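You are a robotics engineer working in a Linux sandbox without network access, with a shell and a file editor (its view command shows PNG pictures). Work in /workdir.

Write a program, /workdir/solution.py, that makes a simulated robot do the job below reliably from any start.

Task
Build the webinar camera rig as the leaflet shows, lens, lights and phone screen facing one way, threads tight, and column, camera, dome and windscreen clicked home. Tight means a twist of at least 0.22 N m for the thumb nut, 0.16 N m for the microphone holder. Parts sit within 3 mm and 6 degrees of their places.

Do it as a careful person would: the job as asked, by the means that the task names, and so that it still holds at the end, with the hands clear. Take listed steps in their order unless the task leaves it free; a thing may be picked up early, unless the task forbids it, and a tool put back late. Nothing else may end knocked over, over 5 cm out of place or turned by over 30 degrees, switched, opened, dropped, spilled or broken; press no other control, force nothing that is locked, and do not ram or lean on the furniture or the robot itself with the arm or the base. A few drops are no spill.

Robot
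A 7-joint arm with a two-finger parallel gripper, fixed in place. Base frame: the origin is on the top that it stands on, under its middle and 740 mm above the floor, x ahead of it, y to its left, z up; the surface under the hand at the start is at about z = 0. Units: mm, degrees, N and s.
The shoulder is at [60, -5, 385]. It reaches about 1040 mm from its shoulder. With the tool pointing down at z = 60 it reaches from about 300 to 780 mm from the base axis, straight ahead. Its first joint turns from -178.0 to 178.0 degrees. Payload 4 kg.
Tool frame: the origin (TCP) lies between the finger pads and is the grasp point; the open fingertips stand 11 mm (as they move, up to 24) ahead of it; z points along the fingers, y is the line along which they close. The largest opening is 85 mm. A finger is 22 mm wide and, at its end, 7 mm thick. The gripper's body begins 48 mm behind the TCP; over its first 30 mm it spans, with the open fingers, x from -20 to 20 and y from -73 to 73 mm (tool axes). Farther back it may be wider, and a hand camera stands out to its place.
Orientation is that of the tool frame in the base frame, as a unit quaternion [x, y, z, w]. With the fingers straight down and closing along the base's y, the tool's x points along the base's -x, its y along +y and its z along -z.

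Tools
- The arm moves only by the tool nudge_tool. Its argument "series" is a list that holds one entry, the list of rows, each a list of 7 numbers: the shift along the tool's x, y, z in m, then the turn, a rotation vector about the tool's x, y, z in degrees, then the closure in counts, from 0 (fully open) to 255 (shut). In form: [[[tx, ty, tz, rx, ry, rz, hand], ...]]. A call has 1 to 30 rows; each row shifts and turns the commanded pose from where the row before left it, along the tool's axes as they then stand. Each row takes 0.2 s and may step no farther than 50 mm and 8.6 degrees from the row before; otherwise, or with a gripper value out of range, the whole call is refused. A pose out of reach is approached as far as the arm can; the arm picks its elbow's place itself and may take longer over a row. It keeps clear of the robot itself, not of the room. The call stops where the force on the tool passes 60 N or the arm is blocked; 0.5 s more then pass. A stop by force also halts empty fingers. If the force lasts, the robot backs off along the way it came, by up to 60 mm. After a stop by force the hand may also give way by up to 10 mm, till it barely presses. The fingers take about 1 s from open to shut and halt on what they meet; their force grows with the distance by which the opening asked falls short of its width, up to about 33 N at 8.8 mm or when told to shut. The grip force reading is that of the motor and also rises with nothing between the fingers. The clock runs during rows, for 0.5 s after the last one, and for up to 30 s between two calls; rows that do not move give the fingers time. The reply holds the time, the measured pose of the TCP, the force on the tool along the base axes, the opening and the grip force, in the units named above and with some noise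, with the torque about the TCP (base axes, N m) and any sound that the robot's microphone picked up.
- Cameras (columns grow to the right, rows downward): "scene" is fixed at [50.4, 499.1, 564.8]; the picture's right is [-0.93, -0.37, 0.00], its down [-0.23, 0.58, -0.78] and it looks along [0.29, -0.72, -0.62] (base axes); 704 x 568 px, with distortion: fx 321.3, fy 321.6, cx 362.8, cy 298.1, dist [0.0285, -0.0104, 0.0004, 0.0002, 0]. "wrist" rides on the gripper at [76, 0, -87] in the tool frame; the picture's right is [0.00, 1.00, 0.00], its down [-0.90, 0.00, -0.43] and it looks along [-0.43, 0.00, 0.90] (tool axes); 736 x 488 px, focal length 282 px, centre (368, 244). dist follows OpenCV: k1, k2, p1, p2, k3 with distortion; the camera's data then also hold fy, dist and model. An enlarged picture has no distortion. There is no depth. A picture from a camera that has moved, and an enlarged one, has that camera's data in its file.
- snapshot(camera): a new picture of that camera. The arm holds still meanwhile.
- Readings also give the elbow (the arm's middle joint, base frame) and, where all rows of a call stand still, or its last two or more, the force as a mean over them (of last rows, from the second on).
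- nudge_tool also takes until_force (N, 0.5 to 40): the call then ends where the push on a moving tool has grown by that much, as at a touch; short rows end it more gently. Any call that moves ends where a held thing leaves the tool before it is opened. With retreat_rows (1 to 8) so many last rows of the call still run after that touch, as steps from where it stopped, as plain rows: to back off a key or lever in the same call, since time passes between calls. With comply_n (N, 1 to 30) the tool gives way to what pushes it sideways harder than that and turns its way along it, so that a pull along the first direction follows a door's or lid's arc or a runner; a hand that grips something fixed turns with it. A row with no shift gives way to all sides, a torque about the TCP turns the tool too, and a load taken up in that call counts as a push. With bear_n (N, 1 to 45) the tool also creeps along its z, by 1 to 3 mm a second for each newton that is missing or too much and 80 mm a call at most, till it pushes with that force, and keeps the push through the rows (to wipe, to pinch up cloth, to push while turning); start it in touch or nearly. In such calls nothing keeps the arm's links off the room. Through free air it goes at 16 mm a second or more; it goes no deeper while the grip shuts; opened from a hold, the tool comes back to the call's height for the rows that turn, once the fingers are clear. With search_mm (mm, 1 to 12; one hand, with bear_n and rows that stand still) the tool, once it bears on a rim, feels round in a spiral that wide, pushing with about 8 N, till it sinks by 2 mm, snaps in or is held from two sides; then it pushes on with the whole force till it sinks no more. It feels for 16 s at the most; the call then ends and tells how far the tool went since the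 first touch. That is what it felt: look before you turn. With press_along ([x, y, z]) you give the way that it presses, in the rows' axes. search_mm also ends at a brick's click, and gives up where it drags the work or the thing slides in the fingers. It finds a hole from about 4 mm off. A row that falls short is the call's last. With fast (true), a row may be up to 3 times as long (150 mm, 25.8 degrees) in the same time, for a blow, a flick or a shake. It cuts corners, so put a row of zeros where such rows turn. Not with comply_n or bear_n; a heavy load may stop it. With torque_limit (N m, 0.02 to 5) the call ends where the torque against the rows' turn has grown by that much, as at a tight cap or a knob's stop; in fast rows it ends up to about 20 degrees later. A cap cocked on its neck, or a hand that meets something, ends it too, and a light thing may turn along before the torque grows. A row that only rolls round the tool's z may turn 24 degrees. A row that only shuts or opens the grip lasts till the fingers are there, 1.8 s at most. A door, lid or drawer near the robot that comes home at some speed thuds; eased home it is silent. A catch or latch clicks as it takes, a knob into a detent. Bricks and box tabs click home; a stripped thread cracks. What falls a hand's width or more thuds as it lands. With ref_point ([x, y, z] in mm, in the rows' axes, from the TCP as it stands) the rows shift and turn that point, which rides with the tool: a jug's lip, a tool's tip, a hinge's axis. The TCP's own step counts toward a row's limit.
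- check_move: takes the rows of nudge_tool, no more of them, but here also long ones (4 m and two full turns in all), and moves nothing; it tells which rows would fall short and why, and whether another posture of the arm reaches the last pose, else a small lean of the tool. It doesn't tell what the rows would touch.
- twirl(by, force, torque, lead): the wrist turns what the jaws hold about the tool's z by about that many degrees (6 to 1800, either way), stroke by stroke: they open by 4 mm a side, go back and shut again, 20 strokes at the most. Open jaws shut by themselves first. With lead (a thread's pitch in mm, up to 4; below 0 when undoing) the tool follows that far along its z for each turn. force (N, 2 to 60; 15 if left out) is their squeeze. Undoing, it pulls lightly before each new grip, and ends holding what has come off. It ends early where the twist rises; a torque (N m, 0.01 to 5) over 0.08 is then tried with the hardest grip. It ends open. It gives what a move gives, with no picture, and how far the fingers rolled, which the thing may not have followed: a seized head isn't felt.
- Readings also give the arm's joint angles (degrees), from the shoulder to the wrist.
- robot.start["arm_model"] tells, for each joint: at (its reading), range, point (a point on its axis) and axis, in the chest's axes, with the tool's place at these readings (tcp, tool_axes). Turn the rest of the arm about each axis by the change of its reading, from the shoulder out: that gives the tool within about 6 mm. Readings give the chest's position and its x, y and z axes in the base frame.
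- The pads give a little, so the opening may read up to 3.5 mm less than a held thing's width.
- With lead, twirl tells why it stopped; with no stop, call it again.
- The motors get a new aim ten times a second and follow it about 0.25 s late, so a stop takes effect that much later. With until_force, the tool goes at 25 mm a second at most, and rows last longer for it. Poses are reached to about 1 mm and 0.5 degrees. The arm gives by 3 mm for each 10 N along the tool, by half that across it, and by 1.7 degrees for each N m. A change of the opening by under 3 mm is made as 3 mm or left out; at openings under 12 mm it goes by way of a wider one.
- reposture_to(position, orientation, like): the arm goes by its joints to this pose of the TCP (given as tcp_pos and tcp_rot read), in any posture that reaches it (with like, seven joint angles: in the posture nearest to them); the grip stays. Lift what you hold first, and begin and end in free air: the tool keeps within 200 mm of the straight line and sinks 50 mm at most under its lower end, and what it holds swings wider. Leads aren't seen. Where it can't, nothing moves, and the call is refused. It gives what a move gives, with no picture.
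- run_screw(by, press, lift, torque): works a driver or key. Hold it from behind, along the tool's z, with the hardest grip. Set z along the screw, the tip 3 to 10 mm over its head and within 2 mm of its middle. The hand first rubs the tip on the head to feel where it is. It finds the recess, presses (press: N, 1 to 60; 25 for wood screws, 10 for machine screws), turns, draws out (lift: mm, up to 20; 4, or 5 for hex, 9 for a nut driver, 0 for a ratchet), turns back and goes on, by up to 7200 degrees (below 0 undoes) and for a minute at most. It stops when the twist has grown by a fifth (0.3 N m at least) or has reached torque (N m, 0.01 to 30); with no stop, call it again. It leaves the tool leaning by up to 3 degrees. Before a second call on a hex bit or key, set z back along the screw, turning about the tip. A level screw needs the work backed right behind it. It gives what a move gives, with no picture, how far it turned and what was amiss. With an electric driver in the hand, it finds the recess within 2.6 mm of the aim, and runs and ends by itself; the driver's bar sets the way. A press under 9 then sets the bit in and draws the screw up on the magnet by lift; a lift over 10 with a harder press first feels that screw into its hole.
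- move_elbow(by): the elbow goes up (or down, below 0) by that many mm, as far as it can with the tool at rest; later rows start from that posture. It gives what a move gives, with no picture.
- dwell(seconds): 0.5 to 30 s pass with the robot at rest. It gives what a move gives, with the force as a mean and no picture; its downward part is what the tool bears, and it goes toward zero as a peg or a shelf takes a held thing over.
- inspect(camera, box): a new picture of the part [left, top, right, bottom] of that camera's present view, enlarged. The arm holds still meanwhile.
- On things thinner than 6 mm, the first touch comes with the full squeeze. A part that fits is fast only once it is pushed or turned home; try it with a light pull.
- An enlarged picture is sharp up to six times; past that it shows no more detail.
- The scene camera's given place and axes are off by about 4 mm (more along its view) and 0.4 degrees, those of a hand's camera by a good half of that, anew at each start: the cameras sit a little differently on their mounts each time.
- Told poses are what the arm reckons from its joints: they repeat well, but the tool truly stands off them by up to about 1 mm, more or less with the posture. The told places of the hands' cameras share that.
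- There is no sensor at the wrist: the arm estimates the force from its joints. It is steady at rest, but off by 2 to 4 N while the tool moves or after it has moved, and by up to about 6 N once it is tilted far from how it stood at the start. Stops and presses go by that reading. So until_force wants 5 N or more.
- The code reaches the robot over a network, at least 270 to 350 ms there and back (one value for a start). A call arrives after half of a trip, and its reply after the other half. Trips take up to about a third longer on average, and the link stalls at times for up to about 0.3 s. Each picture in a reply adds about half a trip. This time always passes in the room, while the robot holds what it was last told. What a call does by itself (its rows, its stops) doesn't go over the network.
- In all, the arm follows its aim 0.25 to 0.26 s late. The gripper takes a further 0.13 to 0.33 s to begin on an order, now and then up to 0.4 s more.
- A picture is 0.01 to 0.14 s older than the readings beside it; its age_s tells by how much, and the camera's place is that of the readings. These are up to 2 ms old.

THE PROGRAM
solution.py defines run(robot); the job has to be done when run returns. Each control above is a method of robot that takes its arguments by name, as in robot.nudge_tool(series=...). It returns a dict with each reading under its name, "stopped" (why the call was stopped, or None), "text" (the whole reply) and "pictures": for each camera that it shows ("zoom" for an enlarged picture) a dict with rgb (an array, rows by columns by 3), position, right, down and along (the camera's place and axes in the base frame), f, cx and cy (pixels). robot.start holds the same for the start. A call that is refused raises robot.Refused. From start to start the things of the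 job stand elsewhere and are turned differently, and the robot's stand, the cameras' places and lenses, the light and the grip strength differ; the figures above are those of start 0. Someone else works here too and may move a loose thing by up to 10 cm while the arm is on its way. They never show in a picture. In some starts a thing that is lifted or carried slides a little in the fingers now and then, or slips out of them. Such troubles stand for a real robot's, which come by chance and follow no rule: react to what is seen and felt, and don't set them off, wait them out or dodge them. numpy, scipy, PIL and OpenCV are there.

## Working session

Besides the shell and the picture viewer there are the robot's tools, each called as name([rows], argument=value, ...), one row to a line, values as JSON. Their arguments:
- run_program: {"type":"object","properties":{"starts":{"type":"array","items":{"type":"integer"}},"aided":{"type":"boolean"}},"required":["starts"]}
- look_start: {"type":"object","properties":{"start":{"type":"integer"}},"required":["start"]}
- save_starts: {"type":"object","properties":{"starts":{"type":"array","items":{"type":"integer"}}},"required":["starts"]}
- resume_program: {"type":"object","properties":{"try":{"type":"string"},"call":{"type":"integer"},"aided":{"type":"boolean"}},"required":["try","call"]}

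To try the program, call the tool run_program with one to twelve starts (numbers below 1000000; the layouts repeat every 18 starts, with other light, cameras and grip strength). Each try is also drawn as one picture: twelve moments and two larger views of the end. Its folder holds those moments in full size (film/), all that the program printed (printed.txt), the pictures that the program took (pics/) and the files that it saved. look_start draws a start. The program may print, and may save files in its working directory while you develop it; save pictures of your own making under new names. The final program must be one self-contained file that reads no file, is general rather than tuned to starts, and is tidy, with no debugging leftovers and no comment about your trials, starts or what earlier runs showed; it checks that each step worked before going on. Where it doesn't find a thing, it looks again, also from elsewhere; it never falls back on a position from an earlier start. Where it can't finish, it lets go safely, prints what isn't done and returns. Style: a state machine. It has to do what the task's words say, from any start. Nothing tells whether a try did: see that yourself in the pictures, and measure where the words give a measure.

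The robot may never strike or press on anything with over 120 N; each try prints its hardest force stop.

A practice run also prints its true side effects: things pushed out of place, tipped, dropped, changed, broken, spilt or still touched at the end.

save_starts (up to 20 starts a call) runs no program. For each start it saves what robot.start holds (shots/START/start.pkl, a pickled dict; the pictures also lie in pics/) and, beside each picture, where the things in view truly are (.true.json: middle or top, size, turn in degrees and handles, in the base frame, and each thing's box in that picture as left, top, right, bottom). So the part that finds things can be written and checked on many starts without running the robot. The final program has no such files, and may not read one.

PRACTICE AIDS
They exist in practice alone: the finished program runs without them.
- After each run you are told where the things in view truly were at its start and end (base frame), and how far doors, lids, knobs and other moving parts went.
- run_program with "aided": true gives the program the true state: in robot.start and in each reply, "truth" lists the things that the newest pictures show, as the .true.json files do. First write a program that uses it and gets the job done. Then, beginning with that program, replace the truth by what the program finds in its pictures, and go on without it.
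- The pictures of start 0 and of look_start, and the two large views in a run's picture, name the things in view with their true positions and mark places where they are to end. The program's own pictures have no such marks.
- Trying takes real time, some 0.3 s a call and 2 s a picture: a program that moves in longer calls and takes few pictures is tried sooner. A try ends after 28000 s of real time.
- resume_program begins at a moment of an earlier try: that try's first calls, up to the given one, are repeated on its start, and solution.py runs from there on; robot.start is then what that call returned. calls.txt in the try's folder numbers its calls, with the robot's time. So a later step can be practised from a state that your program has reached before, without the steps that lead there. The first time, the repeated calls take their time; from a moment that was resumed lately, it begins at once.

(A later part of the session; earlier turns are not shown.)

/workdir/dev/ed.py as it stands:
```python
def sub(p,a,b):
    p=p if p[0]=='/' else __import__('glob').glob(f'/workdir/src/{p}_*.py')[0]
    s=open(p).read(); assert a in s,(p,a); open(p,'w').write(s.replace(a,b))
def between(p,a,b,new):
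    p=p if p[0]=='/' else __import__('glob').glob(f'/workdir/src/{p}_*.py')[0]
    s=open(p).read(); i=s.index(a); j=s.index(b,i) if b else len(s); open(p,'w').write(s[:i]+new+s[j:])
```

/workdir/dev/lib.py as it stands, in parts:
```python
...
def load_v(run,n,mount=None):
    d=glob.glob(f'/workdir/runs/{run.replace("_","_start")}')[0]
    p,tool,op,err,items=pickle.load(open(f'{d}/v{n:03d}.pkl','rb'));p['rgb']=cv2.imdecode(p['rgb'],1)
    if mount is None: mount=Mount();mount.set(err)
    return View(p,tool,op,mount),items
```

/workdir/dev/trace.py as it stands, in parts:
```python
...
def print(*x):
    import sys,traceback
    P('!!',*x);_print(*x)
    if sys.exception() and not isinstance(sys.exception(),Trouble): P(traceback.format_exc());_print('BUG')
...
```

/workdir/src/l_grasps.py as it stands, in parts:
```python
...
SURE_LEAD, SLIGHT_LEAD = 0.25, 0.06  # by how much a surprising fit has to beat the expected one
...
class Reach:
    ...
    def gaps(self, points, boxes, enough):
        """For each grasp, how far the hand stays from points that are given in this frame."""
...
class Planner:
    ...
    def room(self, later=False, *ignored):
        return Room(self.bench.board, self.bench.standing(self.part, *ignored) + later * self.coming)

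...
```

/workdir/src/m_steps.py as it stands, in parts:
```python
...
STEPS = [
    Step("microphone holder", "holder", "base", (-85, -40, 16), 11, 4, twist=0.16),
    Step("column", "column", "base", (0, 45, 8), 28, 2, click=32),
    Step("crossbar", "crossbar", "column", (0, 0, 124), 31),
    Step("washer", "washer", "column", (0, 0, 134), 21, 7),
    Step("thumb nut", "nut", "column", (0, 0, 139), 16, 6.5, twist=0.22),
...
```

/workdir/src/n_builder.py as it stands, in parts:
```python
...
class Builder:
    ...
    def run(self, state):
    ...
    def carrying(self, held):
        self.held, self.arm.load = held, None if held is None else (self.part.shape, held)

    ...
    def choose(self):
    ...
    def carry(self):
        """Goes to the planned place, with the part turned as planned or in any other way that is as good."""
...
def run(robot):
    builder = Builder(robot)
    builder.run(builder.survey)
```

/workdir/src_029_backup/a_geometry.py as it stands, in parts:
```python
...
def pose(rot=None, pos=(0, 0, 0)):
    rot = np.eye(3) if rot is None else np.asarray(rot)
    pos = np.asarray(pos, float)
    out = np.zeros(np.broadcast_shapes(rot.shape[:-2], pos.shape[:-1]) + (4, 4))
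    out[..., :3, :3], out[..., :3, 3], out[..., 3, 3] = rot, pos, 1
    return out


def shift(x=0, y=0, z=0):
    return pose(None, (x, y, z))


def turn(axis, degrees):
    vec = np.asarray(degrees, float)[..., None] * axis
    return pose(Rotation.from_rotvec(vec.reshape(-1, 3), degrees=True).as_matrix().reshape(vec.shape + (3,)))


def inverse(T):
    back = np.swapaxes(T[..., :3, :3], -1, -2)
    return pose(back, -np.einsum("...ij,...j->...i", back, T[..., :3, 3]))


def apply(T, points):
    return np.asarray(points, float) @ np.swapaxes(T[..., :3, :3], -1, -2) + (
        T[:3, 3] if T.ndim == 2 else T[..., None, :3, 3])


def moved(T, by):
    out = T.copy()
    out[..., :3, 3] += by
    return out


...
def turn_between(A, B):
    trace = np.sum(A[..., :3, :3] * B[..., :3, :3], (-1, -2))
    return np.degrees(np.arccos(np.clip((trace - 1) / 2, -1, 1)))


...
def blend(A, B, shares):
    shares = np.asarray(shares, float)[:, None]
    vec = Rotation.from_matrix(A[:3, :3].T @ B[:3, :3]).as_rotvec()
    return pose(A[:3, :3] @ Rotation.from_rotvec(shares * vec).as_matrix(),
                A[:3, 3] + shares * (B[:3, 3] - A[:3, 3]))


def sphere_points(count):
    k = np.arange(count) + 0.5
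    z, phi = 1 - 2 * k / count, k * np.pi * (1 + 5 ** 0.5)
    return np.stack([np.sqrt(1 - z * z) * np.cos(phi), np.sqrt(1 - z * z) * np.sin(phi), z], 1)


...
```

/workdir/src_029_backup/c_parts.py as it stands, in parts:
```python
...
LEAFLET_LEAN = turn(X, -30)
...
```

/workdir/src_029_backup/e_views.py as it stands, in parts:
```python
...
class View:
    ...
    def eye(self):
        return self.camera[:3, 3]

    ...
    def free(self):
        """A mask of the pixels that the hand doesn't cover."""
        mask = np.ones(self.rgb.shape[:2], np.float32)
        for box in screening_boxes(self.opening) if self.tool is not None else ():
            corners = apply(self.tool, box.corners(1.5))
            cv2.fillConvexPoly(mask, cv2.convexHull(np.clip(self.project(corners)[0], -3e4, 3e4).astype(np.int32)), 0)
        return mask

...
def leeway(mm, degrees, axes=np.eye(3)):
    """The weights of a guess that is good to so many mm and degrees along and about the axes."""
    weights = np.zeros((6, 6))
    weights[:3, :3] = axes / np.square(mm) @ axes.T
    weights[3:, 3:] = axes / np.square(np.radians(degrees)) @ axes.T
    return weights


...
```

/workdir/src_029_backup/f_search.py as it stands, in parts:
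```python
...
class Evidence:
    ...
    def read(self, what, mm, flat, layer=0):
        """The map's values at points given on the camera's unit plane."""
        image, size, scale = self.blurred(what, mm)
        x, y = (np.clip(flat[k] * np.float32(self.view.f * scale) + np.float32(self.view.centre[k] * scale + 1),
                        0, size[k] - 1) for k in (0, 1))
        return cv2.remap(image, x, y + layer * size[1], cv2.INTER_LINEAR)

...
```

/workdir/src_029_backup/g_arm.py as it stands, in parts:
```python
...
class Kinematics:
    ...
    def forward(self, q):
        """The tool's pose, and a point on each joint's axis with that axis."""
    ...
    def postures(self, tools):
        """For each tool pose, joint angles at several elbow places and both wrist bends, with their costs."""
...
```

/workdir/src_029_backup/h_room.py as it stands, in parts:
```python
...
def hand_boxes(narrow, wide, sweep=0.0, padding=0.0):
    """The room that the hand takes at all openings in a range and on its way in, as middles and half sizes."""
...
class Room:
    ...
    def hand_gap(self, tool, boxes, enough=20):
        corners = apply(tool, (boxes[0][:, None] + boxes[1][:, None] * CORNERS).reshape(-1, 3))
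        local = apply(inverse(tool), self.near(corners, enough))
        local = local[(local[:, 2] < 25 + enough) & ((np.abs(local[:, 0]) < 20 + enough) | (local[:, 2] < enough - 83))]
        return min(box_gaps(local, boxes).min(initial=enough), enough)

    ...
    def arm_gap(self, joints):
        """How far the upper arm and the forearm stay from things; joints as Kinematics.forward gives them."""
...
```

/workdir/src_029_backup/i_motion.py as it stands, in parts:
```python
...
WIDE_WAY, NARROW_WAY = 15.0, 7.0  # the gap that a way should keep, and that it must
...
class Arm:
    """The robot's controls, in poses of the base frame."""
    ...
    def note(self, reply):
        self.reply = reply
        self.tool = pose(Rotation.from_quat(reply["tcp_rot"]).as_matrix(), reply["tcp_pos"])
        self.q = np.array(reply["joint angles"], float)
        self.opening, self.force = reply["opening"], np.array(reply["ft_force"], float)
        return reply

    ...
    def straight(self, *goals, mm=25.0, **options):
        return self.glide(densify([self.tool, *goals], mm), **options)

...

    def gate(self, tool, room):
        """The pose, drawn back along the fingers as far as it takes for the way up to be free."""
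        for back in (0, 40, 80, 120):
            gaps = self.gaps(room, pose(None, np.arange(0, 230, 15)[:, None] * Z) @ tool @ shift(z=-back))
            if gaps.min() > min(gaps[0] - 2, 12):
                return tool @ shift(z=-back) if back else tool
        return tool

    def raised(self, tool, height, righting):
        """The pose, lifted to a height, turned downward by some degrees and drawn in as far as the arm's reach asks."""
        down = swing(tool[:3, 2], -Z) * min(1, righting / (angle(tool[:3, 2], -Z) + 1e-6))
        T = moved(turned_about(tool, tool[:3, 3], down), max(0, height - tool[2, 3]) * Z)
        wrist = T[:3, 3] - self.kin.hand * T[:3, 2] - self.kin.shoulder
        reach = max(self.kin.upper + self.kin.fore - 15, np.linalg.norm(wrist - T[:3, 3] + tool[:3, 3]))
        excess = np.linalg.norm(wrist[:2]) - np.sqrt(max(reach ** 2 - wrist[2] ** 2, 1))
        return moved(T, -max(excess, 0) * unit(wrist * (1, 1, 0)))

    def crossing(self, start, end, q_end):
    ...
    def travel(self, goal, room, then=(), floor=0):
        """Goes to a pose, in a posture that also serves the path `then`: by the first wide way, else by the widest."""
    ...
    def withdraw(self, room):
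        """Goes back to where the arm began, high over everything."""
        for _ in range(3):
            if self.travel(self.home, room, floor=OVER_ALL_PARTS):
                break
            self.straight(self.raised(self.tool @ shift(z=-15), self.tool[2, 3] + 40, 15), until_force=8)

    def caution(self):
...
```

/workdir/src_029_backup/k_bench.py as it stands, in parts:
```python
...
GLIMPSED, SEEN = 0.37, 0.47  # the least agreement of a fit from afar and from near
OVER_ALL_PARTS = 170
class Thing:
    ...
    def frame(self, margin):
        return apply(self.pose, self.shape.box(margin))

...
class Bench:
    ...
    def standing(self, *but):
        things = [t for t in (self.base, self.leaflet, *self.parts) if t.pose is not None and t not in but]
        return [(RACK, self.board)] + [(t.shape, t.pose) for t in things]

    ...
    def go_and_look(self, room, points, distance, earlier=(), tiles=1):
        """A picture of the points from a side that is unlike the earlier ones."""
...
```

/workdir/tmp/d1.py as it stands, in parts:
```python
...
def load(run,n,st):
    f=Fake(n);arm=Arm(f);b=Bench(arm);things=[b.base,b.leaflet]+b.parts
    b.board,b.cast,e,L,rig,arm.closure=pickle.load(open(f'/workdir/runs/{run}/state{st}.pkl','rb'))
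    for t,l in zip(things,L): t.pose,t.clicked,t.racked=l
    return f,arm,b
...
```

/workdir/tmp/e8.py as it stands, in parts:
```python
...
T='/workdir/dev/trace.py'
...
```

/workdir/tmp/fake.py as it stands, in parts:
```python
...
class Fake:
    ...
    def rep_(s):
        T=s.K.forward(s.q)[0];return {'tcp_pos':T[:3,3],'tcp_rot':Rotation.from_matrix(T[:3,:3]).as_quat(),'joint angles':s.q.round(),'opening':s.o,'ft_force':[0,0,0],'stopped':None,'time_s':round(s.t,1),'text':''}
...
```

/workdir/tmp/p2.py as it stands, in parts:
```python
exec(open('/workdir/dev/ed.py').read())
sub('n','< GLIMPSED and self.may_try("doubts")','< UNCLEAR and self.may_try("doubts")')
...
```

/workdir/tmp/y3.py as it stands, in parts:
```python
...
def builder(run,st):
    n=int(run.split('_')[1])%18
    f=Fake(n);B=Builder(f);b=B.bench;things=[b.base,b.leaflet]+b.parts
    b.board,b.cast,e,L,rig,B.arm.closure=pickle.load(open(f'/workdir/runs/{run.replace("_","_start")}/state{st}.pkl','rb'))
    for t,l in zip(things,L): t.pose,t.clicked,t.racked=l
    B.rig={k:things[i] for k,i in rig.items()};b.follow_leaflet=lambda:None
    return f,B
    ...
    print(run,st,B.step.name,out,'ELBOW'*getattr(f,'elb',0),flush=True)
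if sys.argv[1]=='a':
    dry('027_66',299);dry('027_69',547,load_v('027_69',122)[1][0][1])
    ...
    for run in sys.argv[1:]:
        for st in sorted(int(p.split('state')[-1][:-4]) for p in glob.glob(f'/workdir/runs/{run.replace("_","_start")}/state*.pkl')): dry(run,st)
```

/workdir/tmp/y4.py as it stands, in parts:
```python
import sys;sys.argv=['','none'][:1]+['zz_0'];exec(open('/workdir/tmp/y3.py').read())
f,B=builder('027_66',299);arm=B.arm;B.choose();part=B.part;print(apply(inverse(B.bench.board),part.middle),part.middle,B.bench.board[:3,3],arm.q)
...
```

```bash
cd /workdir && cat tmp/d1.py | head -50; ls runs/057_start107/film runs/057_start107/pics | head -60 | tr '\n' ' '; sed -n 1,25p src/k_bench.py; sed -n '/def standing/,/^$/p;/def survey/,/def take_stock/p' src/k_bench.py
```

```text
exec(open('/workdir/tmp/fake.py').read())
def load(run,n,st):
    f=Fake(n);arm=Arm(f);b=Bench(arm);things=[b.base,b.leaflet]+b.parts
    b.board,b.cast,e,L,rig,arm.closure=pickle.load(open(f'/workdir/runs/{run}/state{st}.pkl','rb'))
    for t,l in zip(things,L): t.pose,t.clicked,t.racked=l
    return f,arm,b
if __name__=='__main__':
  for run,n,st,v,kind in (('015_3',3,150,32,'column'),('015_14',14,353,75,'light')):
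    f,arm,b=load(run.replace('_','_start'),n,st)
    V,items=load_v(run,v)
    th=[t for t in b.parts if t.kind==kind]
    if kind=='column': th[0].pose=items[0][1];th=th[0]
    else: th=[t for t in th if t.pose[2,3]<100][0]
    Q,c=arm.kin.postures(V.tool[None]);print(np.c_[Q[0],c[0]])
    f.q=Q[0][c[0].argmin()];f.o=V.opening;arm.note(f.rep_())
    room=b.room();print('gap now',arm.gaps(room,arm.tool[None],arm.q[None]))
    cands=list(itertools.islice(choose_vantage(arm,room,th.frame(22),190+th.shape.radius,[V.eye] if kind=='column' else []),30));print(len(cands))
    for T in cands[:8]:
        q=f.q.copy();t0=time.time();r=arm.travel(T,room);print(r,T[:3,3],angle(T[:3,2],-Z),time.time()-t0,len(arm.ends(T,())));f.q=q;arm.note(f.rep_())
runs/057_start107/film: 00_0s.png 01_31s.png 02_92s.png 03_196s.png 04_332s.png 05_457s.png 06_660s.png 07_881s.png 08_1166s.png 09_1351s.png 10_1534s.png 11_1718s.png  runs/057_start107/pics: 000_scene.json 000_scene.png 000_wrist.json 000_wrist.png 003_zoom.json 003_zoom.png 004_zoom.json 004_zoom.png 006_zoom.json 006_zoom.png 007_zoom.json 007_zoom.png 010_zoom.json 010_zoom.png 011_zoom.json 011_zoom.png 012_scene.json 012_scene.png 014_zoom.json 014_zoom.png 015_zoom.json 015_zoom.png 018_zoom.json 018_zoom.png 019_zoom.json 019_zoom.png 020_scene.json 020_scene.png 022_zoom.json 022_zoom.png 025_zoom.json 025_zoom.png 026_zoom.json 026_zoom.png 028_zoom.json 028_zoom.png 029_zoom.json 029_zoom.png 032_zoom.json 032_zoom.png 033_zoom.json 033_zoom.png 034_scene.json 034_scene.png 037_zoom.json # ------------------------------------------------------- what is known so far

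KIT = ["crossbar", "phone", "diffuser", "diffuser", "washer", "holder", "nut", "windscreen", "dome", "cradle",
       "camera", "light", "light", "column", "microphone"]
# Stretches of the desk in the board's frame: middle, half size, and the distance and number of looks they take.
ZONES = {"left": ((-290, 0), (200, 220), 480, 3), "middle": ((0, 0), (170, 220), 430, 2),
         "right": ((280, 0), (190, 220), 460, 3)}
USUAL_SIDE = {"phone": "right", "diffuser": "right", "light": "right", "cradle": "right"}
LEAFLET_PLACE = shift(0, 215)
UNSEEN = [(Shape(Box(940, 440, (0, 100), "any"), gap=30, skin_gap=30), np.eye(4)),
          (Shape(Box(70, 12, (0, 145), "any")), HOMES["phone"][0]),
          (Shape(Box(560, (0, 30), (0, 300), "any"), gap=20, skin_gap=20),
           LEAFLET_PLACE @ shift(0, -15) @ LEAFLET_LEAN)]
LEAFLET_AND_RIM = Shape(Box(444, (0, 2), (-10, 318), "paper"), gap=100, skin_gap=100)
ARM_PIECE = Shape(Box(100, 100, (-50, 50), "robot"), gap=50, skin_gap=50)
AT_HOME = 0.3  # the least score of a part in the rack
GLIMPSED, SEEN = 0.37, 0.47  # the least agreement of a fit from afar and from near
OVER_ALL_PARTS = 170


class Thing:
    def __init__(self, kind):
        self.kind, self.pose, self.views, self.shunned = kind, None, [], collections.Counter()
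        self.last_seen, self.searches, self.dead_ends = None, 0, []
        self.racked = self.offered = self.clicked = self.tight = False
    def standing(self, *but):
        things = [t for t in (self.base, self.leaflet, *self.parts) if t.pose is not None and t not in but]
        return [(RACK, self.board)] + [(t.shape, t.pose) for t in things]

    def survey(self):
        self.place_board()
        arm, unseen = self.arm, Room(self.board, [(shape, self.board @ T) for shape, T in UNSEEN])
        order = sorted(ZONES, key=lambda z: ZONES[z][0][0], reverse=apply(inverse(self.board), arm.tool[:3, 3])[0] > 0)
        seen, wide = {}, []
        for zone in order:
            seen[zone] = self.look_over(zone, unseen)
            wide.append(self.scene())
            if zone == "middle":
                backdrop = apply(self.board @ LEAFLET_PLACE, CORNERS * (330, 90, 120) + (0, 50, 120))
                wide.append(self.go_and_look(unseen, backdrop, 480))
        self.take_stock(seen, wide)
        if any(t.pose is None for t in self.parts):
            self.look_everywhere()

    def take_stock(self, seen, wide):
```

```bash
cd /workdir && python3 - <<'E'
import cv2,glob,numpy as np
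f=sorted(glob.glob('runs/057_start107/film/*'))
ims=[cv2.imread(x) for x in (f[4],f[5])]
a=np.hstack([cv2.resize(i[:330,:440],None,fx=1.5,fy=1.5) for i in ims])
v=[cv2.resize(cv2.imread(glob.glob(f'runs/057_start107/v{k:03d}_*.jpg')[0]),(330,220)) for k in (13,14,15,16)]
cv2.imwrite('tmp/a.jpg',np.vstack([a,np.hstack(v)]));print(f[4],f[5])
E
```

```text
runs/057_start107/film/04_332s.png runs/057_start107/film/05_457s.png
```

View /workdir/tmp/a.jpg

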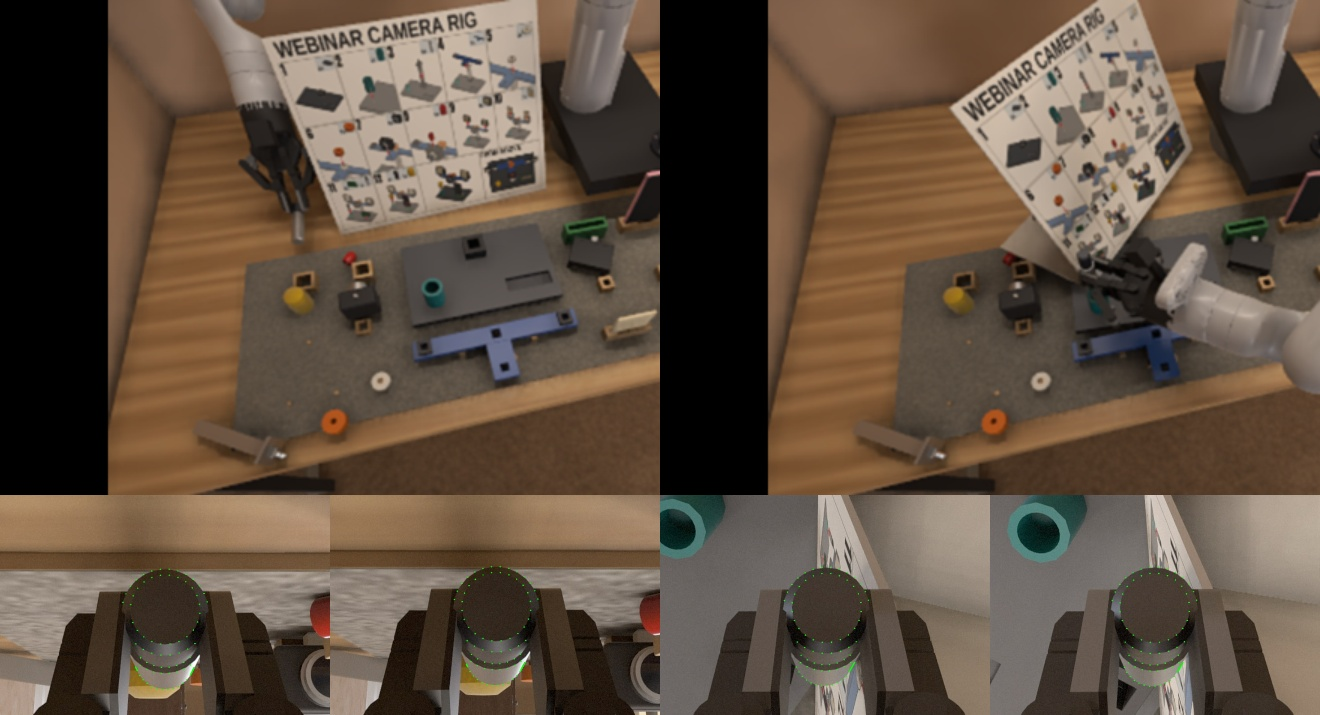

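```bash
cd /workdir && cat tmp/fake.py | head -60; cat > tmp/z1.py <<'E'
import sys;sys.argv=['','none']
src=open('/workdir/tmp/y3.py').read().split("if sys.argv[1]=='a'")[0];exec(src)
f,B=builder('057_107',72);arm=B.arm;b=B.bench
B.rig={'base':b.base,'microphone holder':B.rig['microphone holder']}
STEPS[:]=[s for s in STEPS if s.kind in('holder','microphone','windscreen')]
B.bystanders=lambda:[]
B.choose();print(B.step.name,'leaflet',apply(inverse(b.board),b.leaflet.pose[:3,3]),turn_between(b.board@LEAFLET_LEAN,b.leaflet.pose))
V,items=load_v('057_107',13)
import json
J=json.load(open('/workdir/runs/057_start107/pics/085_zoom.json'));print([k for k in J])
Q,c=arm.kin.postures(V.tool[None]);print(np.c_[Q[0],c[0]])
B.part.pose=None;room=b.room()
for q in Q[0][np.isfinite(c[0])]:
    f.q=q.copy();f.o=18.5;arm.note(f.rep_());B.carrying(inverse(V.tool)@items[0][1])
    print(q,'hand',room.hand_gap(arm.tool,hand_boxes(18,18)),'arm',room.arm_gap(arm.kin.forward(q)[1]))
print(apply(inverse(b.board),V.tool[:3,3]),V.tool[:3,:3].T@b.board[:3,:3])
E
OMP_NUM_THREADS=1 timeout 200 python3 tmp/z1.py; cat runs/057_start107/pics/085_zoom.json | head -c 600
```

```text
# dry run of motion planning with a kinematic stand-in
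exec(open('/workdir/dev/lib.py').read())
class Fake:
    class Refused(Exception):pass
    def __init__(s,n):
        s.start=pickle.load(open(f'/workdir/shots/{n}/start.pkl','rb'));s.start['truth']=json.load(open(f'/workdir/shots/{n}/pics/000_scene.true.json'))['things']
        s.K=Kinematics(s.start);s.q=np.array(s.start['joint angles']);s.t=0;s.o=85;s.rep=0
    def rep_(s):
        T=s.K.forward(s.q)[0];return {'tcp_pos':T[:3,3],'tcp_rot':Rotation.from_matrix(T[:3,:3]).as_quat(),'joint angles':s.q.round(),'opening':s.o,'ft_force':[0,0,0],'stopped':None,'time_s':round(s.t,1),'text':''}
    def nudge_tool(s,series,**k):
        T=s.K.forward(s.q)[0];P=[]
        for r in series[0]:
            assert np.linalg.norm(r[:3])<=.05 and np.linalg.norm(r[3:6])<=8.6
            T=T@pose(Rotation.from_rotvec(r[3:6],degrees=True).as_matrix(),np.array(r[:3])*1000);P.append(T)
        s.q=s.K.follow(s.q,P)[-1];s.t+=.2*len(P)+.8;s.o=85*(1-r[6]/255);return s.rep_()
    def reposture_to(s,position,orientation,like):
        s.t+=np.abs(s.q-like).max()/20+.8;s.q=np.array(like);s.rep+=1;return s.rep_()
    def inspect(s,camera,box):
        p=dict(s.start['pictures']['wrist']);z=736/(box[2]-box[0]);e=s.K.forward(s.q)[0]@EYE;p.update(f=282*z,cx=(368-box[0])*z,cy=(244-box[1])*z,position=e[:3,3],right=e[:3,0],down=e[:3,1],along=e[:3,2]);s.t+=.5
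        return {'pictures':{'zoom':p}}
    def snapshot(s,camera):
        s.t+=.5;return {'pictures':{camera:s.start['pictures'][camera]}}
microphone leaflet [-29.33 207.35   1.69] 3.494201630034218Traceback (most recent call last):
  File "/workdir/tmp/z1.py", line 10, in <module>
    J=json.load(open('/workdir/runs/057_start107/pics/085_zoom.json'));print([k for k in J])
                ~~~~^^^^^^^^^^^^^^^^^^^^^^^^^^^^^^^^^^^^^^^^^^^^^^^^^
FileNotFoundError: [Errno 2] No such file or directory: '/workdir/runs/057_start107/pics/085_zoom.json'
cat: runs/057_start107/pics/085_zoom.json: No such file or directory
```

```bash
cd /workdir && sed -i '/^J=json/d' tmp/z1.py && cat >> tmp/z1.py <<'E'
_w=Arm.width
def width(s,room,tools,postures):
    r=_w(s,room,tools,postures)
    if r>NARROW_WAY:
        print('accepted',r,'\n all',s.gaps(room,tools,postures).round()[::2],'\n hand',s.gaps(room,tools).round()[::2])
    return r
Arm.width=width
q=Q[0][c[0].argmin()];f.q=q.copy();arm.note(f.rep_())
for k in range(3):
    t0=time.time();r=arm.travel(arm.home,room,floor=OVER_ALL_PARTS);print(k,r,time.time()-t0)
    if r: break
    arm.straight(arm.raised(arm.tool @ shift(z=-15), arm.tool[2, 3] + 40, 15))
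    print('hand',room.hand_gap(arm.tool,hand_boxes(18,18)),'arm',room.arm_gap(arm.kin.forward(arm.q)[1]))
E
OMP_NUM_THREADS=1 timeout 200 python3 tmp/z1.py
```

```text
microphone leaflet [-29.33 207.35   1.69] 3.494201630034218
[[ -12.03   70.6     0.     70.78  -51.08   61.87  -43.28    0.  ]
 [  -4.31   71.61   15.58   70.78  -64.72   70.25  -37.54    0.09]
 [ -19.76   71.61  -15.58   70.78  -35.35   55.1   -51.72    0.09]
 [   2.78   74.51   30.72   70.78  -76.9    79.58  -34.18    0.36]
 [ -26.84   74.51  -30.72   70.78  -17.33   50.7   -62.82    0.36]
 [  10.44   80.86   49.8    70.78  -92.09   92.67  -32.92    1.  ]
 [ -34.51   80.86  -49.8    70.78    8.76   49.71  -79.92    1.  ]
 [ -12.03   70.6     0.     70.78  128.92  -61.87  136.72    1.5 ]
 [  -4.31   71.61   15.58   70.78  115.28  -70.25  142.46    1.59]
 [ -19.76   71.61  -15.58   70.78  144.65  -55.1   128.28    1.59]
 [   2.78   74.51   30.72   70.78  103.1   -79.58  145.82    1.86]
 [ -26.84   74.51  -30.72   70.78  162.67  -50.7   117.18    2.63]
 [  10.44   80.86   49.8    70.78   87.91  -92.67  147.08    2.5 ]
 [ -34.51   80.86  -49.8    70.78 -171.24  -49.71  100.08    4.67]]
[-12.03  70.6    0.    70.78 -51.08  61.87 -43.28] hand 6.933809629065941 arm 71.53979097770255
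[ -4.31  71.61  15.58  70.78 -64.72  70.25 -37.54] hand 7.097085298796372 arm 63.93293721432187
[-19.76  71.61 -15.58  70.78 -35.35  55.1  -51.72] hand 5.197207447441357 arm 49.45901696820789
[  2.78  74.51  30.72  70.78 -76.9   79.58 -34.18] hand 9.460768201537803 arm 52.288493602291084
[-26.84  74.51 -30.72  70.78 -17.33  50.7  -62.82] hand 3.5740207157849397 arm 1.2510296213465608
[ 10.44  80.86  49.8   70.78 -92.09  92.67 -32.92] hand 13.569895120761245 arm 30.46148028604901
[-34.51  80.86 -49.8   70.78   8.76  49.71 -79.92] hand 4.064631921782016 arm -51.569105685124214
[-12.03  70.6    0.    70.78 128.92 -61.87 136.72] hand 6.853360566010423 arm 71.50481891156676
[ -4.31  71.61  15.58  70.78 115.28 -70.25 142.46] hand 7.491737759368931 arm 63.878930413111306
[-19.76  71.61 -15.58  70.78 144.65 -55.1  128.28] hand 5.723752694524904 arm 49.459016968207834
[  2.78  74.51  30.72  70.78 103.1  -79.58 145.82] hand 9.828968645866738 arm 52.227397687006686
[-26.84  74.51 -30.72  70.78 162.67 -50.7  117.18] hand 4.192509673281961 arm 1.2510296213465608
[ 10.44  80.86  49.8   70.78  87.91 -92.67 147.08] hand 13.940796847970176 arm 30.38926688969508
[ -34.51   80.86  -49.8    70.78 -171.24  -49.71  100.08] hand 3.99450351708089 arm -51.569105685124214
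[-302.34  251.91   57.91] [[-0.    0.71 -0.7 ]
 [ 1.   -0.   -0.01]
 [-0.01 -0.7  -0.71]]
0 False 9.994860649108887
hand -13.72760911507281 arm 79.70042181334802
1 False 9.8595449924469
hand -3.5724789900194764 arm 113.04690317484881
accepted 15.0 
 all [-5.  3. 10. 14. 20. 20. 20. 20. 20. 20. 20. 20. 20. 20. 20. 20. 20. 20. 20. 20. 20. 20. 20. 20. 20. 20. 20. 20.] 
 hand [-5.  3. 10. 14. 20. 20. 20. 20. 20. 20. 20. 20. 20. 20. 20. 20. 20. 20. 20. 20. 20. 20. 20. 20. 20. 20. 20. 20.]
2 True 0.14980697631835938
```

```bash
cd /workdir && cat > tmp/p3.py <<'E'
exec(open('/workdir/dev/ed.py').read())
between('i','    def gate(self, tool, room):','    def raised(self','''    def gate(self, tool, room):
        """The pose, drawn back along the fingers or else aside as far as it takes for the way up to be free."""
        def free_above(T):
            gaps = self.gaps(room, moved(T, np.arange(0, 230, 15)[:, None] * Z))
            return gaps.min() > min(gaps[0] - 2, 12)

        for back in (0, 40, 80, 120):
            if free_above(tool @ shift(z=-back)):
                return tool @ shift(z=-back) if back else tool
        for mm, way in itertools.product((35, 70, 120), range(0, 360, 45)):
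            aside = moved(tool, np.linspace(0, mm, 8)[:, None] * turn(Z, way)[:3, 0])
            gaps = self.gaps(room, aside)
            if gaps.min() > min(gaps[0] - 1, 12) and gaps[-1] > 12 and free_above(aside[-1]):
                return aside[-1]
        return tool

''')
sub('i','''            self.straight(self.raised(self.tool @ shift(z=-15), self.tool[2, 3] + 40, 15), until_force=8)
''','''            steps = [self.raised(self.tool @ shift(z=-15), self.tool[2, 3] + 40, 15),
                     *moved(self.tool, 40 * sphere_points(40))]
            widths = [self.gaps(room, blend(self.tool, T, (0.25, 0.5, 0.75, 1))).min() for T in steps]
            self.straight(steps[np.argmax(np.minimum(widths, WIDE_WAY))], until_force=8)
''')
E
python3 tmp/p3.py; sed -n '/^def moved/,/^$/p;/^def sphere_points/,/^$/p;/^def blend/,/^$/p' src/a_geometry.py; cat dev/lib.py | head -20; cat >> tmp/z1.py <<'E'
f.q=q.copy();arm.note(f.rep_());B.move=type('M',(),dict(final=True,end_slack=3.5,end_spin=np.eye(4)))
t0=time.time();print(B.carry().__name__,time.time()-t0)
f.q=q.copy();arm.note(f.rep_());_t=Arm.travel;Arm.travel=lambda s,*a,**k:print(room.hand_gap(arm.tool,hand_boxes(18,18)),arm.tool[:3,3]);arm.withdraw(room)
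E
OMP_NUM_THREADS=1 timeout 200 python3 tmp/z1.py | tail -14; sed -n '/    def take_stock/,/    def look_everywhere/p' src/k_bench.py; sed -n '/^def refine/,/^def [a-z_]*(/p;/^def leeway/,/^$/p' src/e_views.py
```

```text
def moved(T, by):
    out = T.copy()
    out[..., :3, 3] += by
    return out

def blend(A, B, shares):
    shares = np.asarray(shares, float)[:, None]
    vec = Rotation.from_matrix(A[:3, :3].T @ B[:3, :3]).as_rotvec()
    return pose(A[:3, :3] @ Rotation.from_rotvec(shares * vec).as_matrix(),
                A[:3, 3] + shares * (B[:3, 3] - A[:3, 3]))

def sphere_points(count):
    k = np.arange(count) + 0.5
    z, phi = 1 - 2 * k / count, k * np.pi * (1 + 5 ** 0.5)
    return np.stack([np.sqrt(1 - z * z) * np.cos(phi), np.sqrt(1 - z * z) * np.sin(phi), z], 1)

import glob,sys,pickle,json,time
sys.path.insert(0,'/workdir/tmp')
from mos import mosaic
for _f in sorted(glob.glob('/workdir/src/[a-y]_*.py')): exec(compile(open(_f).read(),_f,'exec'))
np.set_printoptions(precision=2,suppress=True,linewidth=170)
def overlay(view,items,crop=None,gamma=.7,size=None):
    im=(255*(view.rgb/255.)**gamma).astype(np.uint8).copy(); k=1;o=np.zeros(2)
    if crop is not None:
        sh,T=items[0]; uv=view.project(apply(T,sh.edge))[0]; c=(uv.max(0)+uv.min(0))/2; r=max(10,min(400,(uv.max(0)-uv.min(0)).max()/2*crop))
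        k=size/(2*r);o=c-r; im=cv2.warpAffine(im,np.array([[k,0,-o[0]*k],[0,k,-o[1]*k]]),(size,size),flags=cv2.INTER_CUBIC)
    for sh,T in items:
        idx=edges_in_view(sh,T,view,most=3000)
        for u in (view.project(apply(T,sh.edge[idx]))[0]-o)*k: cv2.circle(im,(int(u[0]*16),int(u[1]*16)),14,(0,255,0),-1,cv2.LINE_AA,4)
    return im
def dims_fit(items,mount,iters=(3,2,1.5,1.2,1,.8,.7,.6,.6),cal=True,free=True):
    """items: list of [name,T,views,prior]; fits poses, mount and the faces of the shapes"""
    def params(sh):
        out=[]
        for k,p in enumerate(sh.pieces):
            out+= [(k,a,s) for a in range(3) for s in (0,1)] if isinstance(p,Box) else [(k,a,i) for i in range(len(p.radii)) for a in 'rz']
[  2.78  74.51  30.72  70.78 -76.9   79.58 -34.18] hand 9.460768201537803 arm 52.288493602291084
[-26.84  74.51 -30.72  70.78 -17.33  50.7  -62.82] hand 3.5740207157849397 arm 1.2510296213465608
[ 10.44  80.86  49.8   70.78 -92.09  92.67 -32.92] hand 13.569895120761245 arm 30.46148028604901
[-34.51  80.86 -49.8   70.78   8.76  49.71 -79.92] hand 4.064631921782016 arm -51.569105685124214
[-12.03  70.6    0.    70.78 128.92 -61.87 136.72] hand 6.853360566010423 arm 71.50481891156676
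[ -4.31  71.61  15.58  70.78 115.28 -70.25 142.46] hand 7.491737759368931 arm 63.878930413111306
[-19.76  71.61 -15.58  70.78 144.65 -55.1  128.28] hand 5.723752694524904 arm 49.459016968207834
[  2.78  74.51  30.72  70.78 103.1  -79.58 145.82] hand 9.828968645866738 arm 52.227397687006686
[-26.84  74.51 -30.72  70.78 162.67 -50.7  117.18] hand 4.192509673281961 arm 1.2510296213465608
[ 10.44  80.86  49.8   70.78  87.91 -92.67 147.08] hand 13.940796847970176 arm 30.38926688969508
[ -34.51   80.86  -49.8    70.78 -171.24  -49.71  100.08] hand 3.99450351708089 arm -51.569105685124214
[-302.34  251.91   57.91] [[-0.    0.71 -0.7 ]
 [ 1.   -0.   -0.01]
 [-0.01 -0.7  -0.71]]
    def take_stock(self, seen, wide):
        views = sum(seen.values(), [])
        self.arm.mount.set(rough_mount(views))
        self.board = calibrate(views, find_board(views[::2], self.board)[0], LANDMARKS)
        greys = np.array([mat_grey(v, self.board, None) for v in views])
        self.cast = np.median(greys - greys.mean(1, keepdims=True), 0)
        self.base.pose = self.board @ BASE_ON_BOARD
        place = self.board @ LEAFLET_PLACE
        rough = find_leaflet(self.evidence(wide, place[:3, 3]), place, 150)[0]
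        prior = leeway([15, 15, 4], [2, 2, 5])
        self.leaflet.pose = refine(self.leaflet.shape, rough, views + wide, (12, 8, 5, 3), prior)
        self.identify({side: seen[side] + seen["middle"] for side in ("left", "right")})

    def follow_leaflet(self):
        shape, before = self.leaflet.shape, self.leaflet.pose
        evidence, joints = self.evidence([self.scene()], self.leaflet.middle), self.arm.kin.forward(self.arm.q)[1]
        for point in np.linspace(joints[[0, 1, 3, 5]], joints[[1, 3, 5, 6]], 8).reshape(-1, 3):
            evidence[0].explain(ARM_PIECE, shift(*point))
        T, merit = find_leaflet(evidence, before @ inverse(LEAFLET_LEAN), 105)
        far = np.linalg.norm(apply(T, shape.box()) - self.leaflet.frame(0), axis=1).max() > 25
        if far and merit > max(0.8, scores(shape, before[None], evidence, 6)[0] + 0.25):
            self.leaflet.pose = T

    def identify(self, seen):
        """Looks for every missing part in the views of the board's sides, on its usual side first."""
        evidence = {side: self.evidence(seen[side], apply(self.board, (*ZONES[side][0], 20))) for side in seen}
        for usual, thing, side in itertools.product((True, False), self.parts, seen):
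            if thing.pose is None and usual == (USUAL_SIDE.get(thing.kind, "left") == side):
                xs = np.sign(ZONES[side][0][0]) * np.arange(-20, 520, 6)
                spots = apply(self.board, list(itertools.product(xs, range(-220, 240, 6), [0])))
                if thing.last_seen is not None and thing.searches % 2:
                    spots = spots[np.linalg.norm((spots - thing.last_seen)[:, :2], axis=1) > 30]
                self.seek(thing, evidence[side], spots)

    def explain(self, evidence, *but):
        known = [(MAT, self.board), (STAND, np.eye(4)), (LEAFLET_AND_RIM, self.leaflet.pose), *self.standing(*but)]
        for e in evidence:
            e.forget()
            for shape, T in known:
                flat = shape in (MAT, self.base.shape) or (shape is SHAPES["crossbar"] and T[2, 3] > 100)
                e.explain(shape, T, filled=not flat)

    def seek(self, thing, evidence, spots):
        """Looks for a part where the kit keeps it, then on all the spots."""
        self.explain(evidence, thing)
        shape, taken = thing.shape, [t.middle for t in (self.base, *self.parts) if t.pose is not None]
        homes = [T for T in self.board @ np.reshape(HOMES.get(thing.kind, []), (-1, 4, 4))
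                 if np.linalg.norm(apply(T, shape.middle) - taken, axis=1).min() > 15]
        if thing.kind in RACKED and homes:
            merits = scores(shape, np.array(homes), evidence, 1.5)
            if merits.max() > AT_HOME:
                thing.pose, thing.racked = homes[merits.argmax()], True
                return
        behind = apply(inverse(self.leaflet.pose @ inverse(LEAFLET_LEAN)), spots)
        spots = spots[(np.abs(behind[:, 0]) > 210) | (behind[:, 1] < 0)]
        spots = spots[STAND.body.distance(spots * (1, 1, 0) + Z) > 5]
        levels = [40] + [400] * any(t.pose is not None and t.pose[2, 3] > 100 for t in self.parts)
        T, merit = max((search(thing.kind, evidence, self.relief(thing, level), spots, homes, self.standing(thing))
                        for level in levels), key=lambda found: found[1])
        for e in evidence:
            e.forget()
        if merit > GLIMPSED:
            thing.pose = T

    def examine(self, thing):
        """Looks at a loose part from two or three sides and fits it afresh; it counts as lost if it isn't there."""
        room, guess, frame, views = self.room(), thing.pose, thing.frame(22), []
        relief, middle, others = self.relief(thing, max(thing.middle[2], 40)), thing.middle, self.standing(thing)
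        spots = middle + np.array(list(itertools.product(range(-20, 21, 4), range(-20, 21, 4), [0])))
        try:
            while len(views) < 3:
                views.append(self.go_and_look(room, frame, 190 + thing.shape.radius, views))
                if len(views) > 1:
                    evidence = self.evidence(views, middle)
                    self.explain(evidence, thing)
                    T, merit = search(thing.kind, evidence, relief, spots, [guess], others)
                    sure = merit > SEEN + 0.08 and right_way_round(thing.kind, T, evidence, others)[1]
                    if sure or merit < GLIMPSED:
                        break
            if merit > SEEN:
                thing.pose, thing.views = T, views
        finally:
            if not thing.views:
                thing.lose()

    def confirm(self, thing, view):
        """Whether a new view shows the part where it was; its pose gains from that view."""
        others = self.standing(thing)
        T = refine(thing.shape, thing.pose, [view], (3, 2, 1), leeway(1.5, 3), blockers=others)
        merit = agreement(thing.shape, T, [view], others)
        if merit < GLIMPSED or np.linalg.norm(apply(T, thing.shape.middle) - thing.middle) > 4:
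            return False
        thing.views = thing.views[-2:] + [view]
        prior = leeway([1, 1, 0.25], [0.4, 0.4, 0.8]) if thing.racked else leeway(1, 2)
        thing.pose = refine(thing.shape, T, thing.views, (1.5, 1, 0.7), prior, thing.pose, others)
        return True

    @staticmethod
    def track(things, view, point, *blockers):
        """The small shift with which a view shows things that hang together round a point."""
        group, prior = Group([(t.shape, t.pose) for t in things], point, 60), leeway([1, 1, 0.3], [0.1, 0.1, 0.4])
        return refine(group, np.eye(4), [view], (2.5, 1.5, 1, 0.7), prior, blockers=blockers)

    def look_at_seat(self, thing, seat, depth):
        """Fits a part that should be on its seat, or stuck on the way there; tells whether it is to be seen there."""
        shape, others, prior, foot = thing.shape, self.standing(thing), leeway([1.5, 1.5, 3], 3), np.zeros(3)
        views = [self.arm.photograph(thing.frame(12), tiles=2)]
        starts = [thing.pose] + [moved(seat, h * Z) for h in np.arange(4, depth + 3, 4)]
        if shape.radius > 60:
            starts += [seat @ turn(axis, degrees) for axis in (X, Y) for degrees in (3.5, -3.5)]
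        for _ in range(2):
            views.append(self.go_and_look(self.room(), thing.frame(14), 170 + shape.radius, views, tiles=2))
            seated = refine(shape, seat, views, (2.5, 1.5, 1, 0.7), prior, blockers=others, pivot=foot)
            T, merit = best_fit(shape, seated, starts, views, prior, SLIGHT_LEAD, others, foot)
            if merit > SEEN:
                thing.pose = right_way_round(thing.kind, T, self.evidence(views, T[:3, 3]), others)[0]
                thing.views = views
                return True
        return False

    def settle(self, thing, seat):
        """Fits a seated part once more, now that its height is known."""
        prior, others = leeway([0.7, 0.7, 0.15], [0.5, 0.5, 2]), self.standing(thing)
        thing.pose = refine(thing.shape, thing.pose, thing.views, (1, 0.7), prior, seat, others, np.zeros(3))
        thing.doubt()

    def stray(self, things):
        """The first of the rig's parts that a look at it from three sides doesn't show where it was put."""
        points, views = apply(self.base.pose, CORNERS * (150, 70, 100) + 115 * Z), []
        for _ in range(3):
            views.append(self.go_and_look(self.room(), points, 420, views, tiles=4))
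        for thing in things:
            others = self.standing(thing)
            T = refine(thing.shape, thing.pose, views, (3, 2, 1, 0.7), leeway(1.5, 3), blockers=others)
            found = matches(thing.shape, T, views, others)
            if len(found) > 150 and found.mean() < GLIMPSED:
                return thing

    def look_everywhere(self):
def leeway(mm, degrees, axes=np.eye(3)):
    """The weights of a guess that is good to so many mm and degrees along and about the axes."""
    weights = np.zeros((6, 6))
    weights[:3, :3] = axes / np.square(mm) @ axes.T
    weights[3:, 3:] = axes / np.square(np.radians(degrees)) @ axes.T
    return weights

def refine(shape, T, views, reaches=(4, 2.5, 1.5, 1, 0.7), prior=None, guess=None, blockers=(), pivot=None, most=400):
    """Fits the shape's edges to the pictures, held to the guess by the prior's weights.

    The shape's size is a seventh unknown, so that an outline that is a little off isn't taken for a change in depth.
    """
    prior = np.pad(leeway(15, 25) if prior is None else prior, (0, 1))
    prior[6, 6] = (shape.radius / 0.4) ** 2
    guess = T if guess is None else guess
    pivot = shape.middle if pivot is None else pivot
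    for reach in reaches:
        seen = [(view, edges_in_view(shape, T, view, blockers, most)) for view in views]
        for _ in range(2):
            centre = apply(T, pivot)
            turned = Rotation.from_matrix(T[:3, :3] @ guess[:3, :3].T).as_rotvec()
            A, b = prior.copy(), -prior @ np.r_[centre - apply(guess, pivot), turned, 0]
            for view, index in seen:
                if len(index) > 5:
                    J, gap, weight = edge_equations(shape, T, view, index, reach, centre)
                    J = np.column_stack([J, np.sum(J[:, :3] @ T[:3, :3] * (shape.edge[index] - shape.middle), 1)])
                    A += J.T * weight @ J
                    b += J.T @ (weight * gap)
            T = nudged(T, centre, np.linalg.solve(A, b)[:6])
    return T


def matches(shape, T, views, blockers=()):Traceback (most recent call last):
  File "/workdir/tmp/z1.py", line 25, in <module>
    t0=time.time();r=arm.travel(arm.home,room,floor=OVER_ALL_PARTS);print(k,r,time.time()-t0)
                     ~~~~~~~~~~^^^^^^^^^^^^^^^^^^^^^^^^^^^^^^^^^^^^
  File "/workdir/src/i_motion.py", line 215, in travel
    for tools, postures, going, end in self.ways(goal, room, then, floor, ends):
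                                       ~~~~~~~~~^^^^^^^^^^^^^^^^^^^^^^^^^^^^^^^
  File "/workdir/src/i_motion.py", line 196, in ways
    gates = [(self.gate(self.tool, room), self.gate(goal, room))]
              ~~~~~~~~~^^^^^^^^^^^^^^^^^
  File "/workdir/src/i_motion.py", line 150, in gate
    if free_above(tool @ shift(z=-back)):
       ~~~~~~~~~~^^^^^^^^^^^^^^^^^^^^^^^
  File "/workdir/src/i_motion.py", line 146, in free_above
    gaps = self.gaps(room, moved(T, np.arange(0, 230, 15)[:, None] * Z))
                           ~~~~~^^^^^^^^^^^^^^^^^^^^^^^^^^^^^^^^^^^^^^^
  File "/workdir/src/a_geometry.py", line 59, in moved
    out[..., :3, 3] += by
ValueError: non-broadcastable output operand with shape (3,) doesn't match the broadcast shape (16,3)
```

```bash
cd /workdir && cat > tmp/p4.py <<'E'
exec(open('/workdir/dev/ed.py').read())
sub('i','self.gaps(room, moved(T, np.arange(0, 230, 15)[:, None] * Z))','self.gaps(room, pose(None, np.arange(0, 230, 15)[:, None] * Z) @ T)')
sub('i','aside = moved(tool, np.linspace(0, mm, 8)[:, None] * turn(Z, way)[:3, 0])','aside = pose(None, np.linspace(0, mm, 8)[:, None] * turn(Z, way)[:3, 0]) @ tool')
sub('i','*moved(self.tool, 40 * sphere_points(40))]','*pose(None, 40 * sphere_points(40)) @ self.tool]')
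sub('k','''    def look_at_seat(self''','''    def follow_base(self, rig):
        """Looks whether the base has been pushed, and with it the rig that stands on it."""
        base, views = self.base, []
        for _ in range(2):
            views.append(self.go_and_look(self.room(), base.frame(25), 420, views, tiles=2))
        steps = itertools.product(range(-24, 25, 8), range(-24, 25, 8), (-6, 0, 6))
        starts = [base.pose @ shift(x, y) @ turn(Z, degrees) for x, y, degrees in steps]
        prior = leeway([8, 8, 0.2], [0.1, 0.1, 5])
        T, merit = best_fit(base.shape, base.pose, starts, views, prior, SURE_LEAD, self.standing(base))
        push = T @ inverse(base.pose)
        for thing in rig if merit > GLIMPSED else ():
            thing.pose = push @ thing.pose

    def look_at_seat(self''')
E
python3 tmp/p4.py; OMP_NUM_THREADS=1 timeout 200 python3 tmp/z1.py | tail -12 | cut -c1-200 & cat > tmp/z2.py <<'E'
import sys;sys.argv=['','none']
src=open('/workdir/tmp/y3.py').read().split("if sys.argv[1]=='a'")[0];exec(src)
for run in('029_71','029_72','029_74'):
    d='/workdir/runs/'+run.replace('_','_start')
    st=max(int(p.split('state')[-1][:-4]) for p in glob.glob(d+'/state*.pkl'))
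    ids=[int(p.split('/v')[-1][:3]) for p in sorted(glob.glob(d+'/v*review_all.jpg'))][-3:]
    for off in((0,0,0),(14,-5,3),(0,9,0),(-20,15,-7)):
        f,B=builder(run,st);b=B.bench;V=[load_v(run,i)[0] for i in ids]
        true=b.base.pose.copy();push=true@shift(*off[:2])@turn(Z,off[2])@inverse(true)
        for t in B.rig.values(): t.pose=push@t.pose
        b.go_and_look=lambda *a,**k:V.pop()
        _bf=best_fit;out=[]
        def best_fit(*a):
            r=_bf(*a);out.append(r[1]);return r
        t0=time.time();b.follow_base(B.rig.values());best_fit=_bf
        print(run,off,(b.base.pose-true)[:3,3],round(turn_between(b.base.pose,true),2),out,round(time.time()-t0),flush=True)
E
OMP_NUM_THREADS=1 timeout 300 python3 tmp/z2.py; wait
```

```text
029_71 (0, 0, 0) [-0.23 -1.22  0.78] 0.32 [np.float64(0.7291021889759477)] 33
[ -34.51   80.86  -49.8    70.78 -171.24  -49.71  100.08] hand 3.99450351708089 arm -51.569105685124214
[-302.34  251.91   57.91] [[-0.    0.71 -0.7 ]
 [ 1.   -0.   -0.01]
 [-0.01 -0.7  -0.71]]
0 False 9.630268096923828
hand -13.72760911507281 arm 79.70042181334802
1 False 9.585934400558472
hand -3.5724789900194764 arm 113.04690317484881
accepted 15.0 
 all [-5.  3. 10. 14. 20. 20. 20. 20. 20. 20. 20. 20. 20. 20. 20. 20. 20. 20. 20. 20. 20. 20. 20. 20. 20. 20. 20. 20.] 
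 hand [-5.  3. 10. 14. 20. 20. 20. 20. 20. 20. 20. 20. 20. 20. 20. 20. 20. 20. 20. 20. 20. 20. 20. 20. 20. 20. 20. 20.]
2 True 0.14822912216186523
029_71 (14, -5, 3) [-14.     5.01   0.02] 3.0 [np.float64(0.24323216143370055)] 33
029_71 (0, 9, 0) [-0.31 -1.34  0.62] 0.46 [np.float64(0.6903116206172445)] 30
029_71 (-20, 15, -7) [29.88 -1.29  0.77] 0.35 [np.float64(0.4816157511802861)] 20
029_72 (0, 0, 0) [ 0.23  1.09 -0.43] 0.06 [np.float64(0.7948713658045614)] 32
029_72 (14, -5, 3) [-6.35 13.44  0.  ] 3.0 [np.float64(0.18997620535949816)] 31
029_72 (0, 9, 0) [ 0.2   1.04 -0.33] 0.05 [np.float64(0.7813695434608761)] 32
029_72 (-20, 15, -7) [ 0.54  1.12 -0.16] 0.25 [np.float64(0.6157051447140911)] 31
029_74 (0, 0, 0) [-0.  0.  0.] 0.0 [np.float64(0.7822745123095111)] 31
Traceback (most recent call last):
  File "/workdir/tmp/z1.py", line 30, in <module>
    t0=time.time();print(B.carry().__name__,time.time()-t0)
                         ~~~~~~~^^
  File "/workdir/src/n_builder.py", line 213, in carry
    raise Trouble("no clear way with the part")
x.Trouble: no clear way with the part
```

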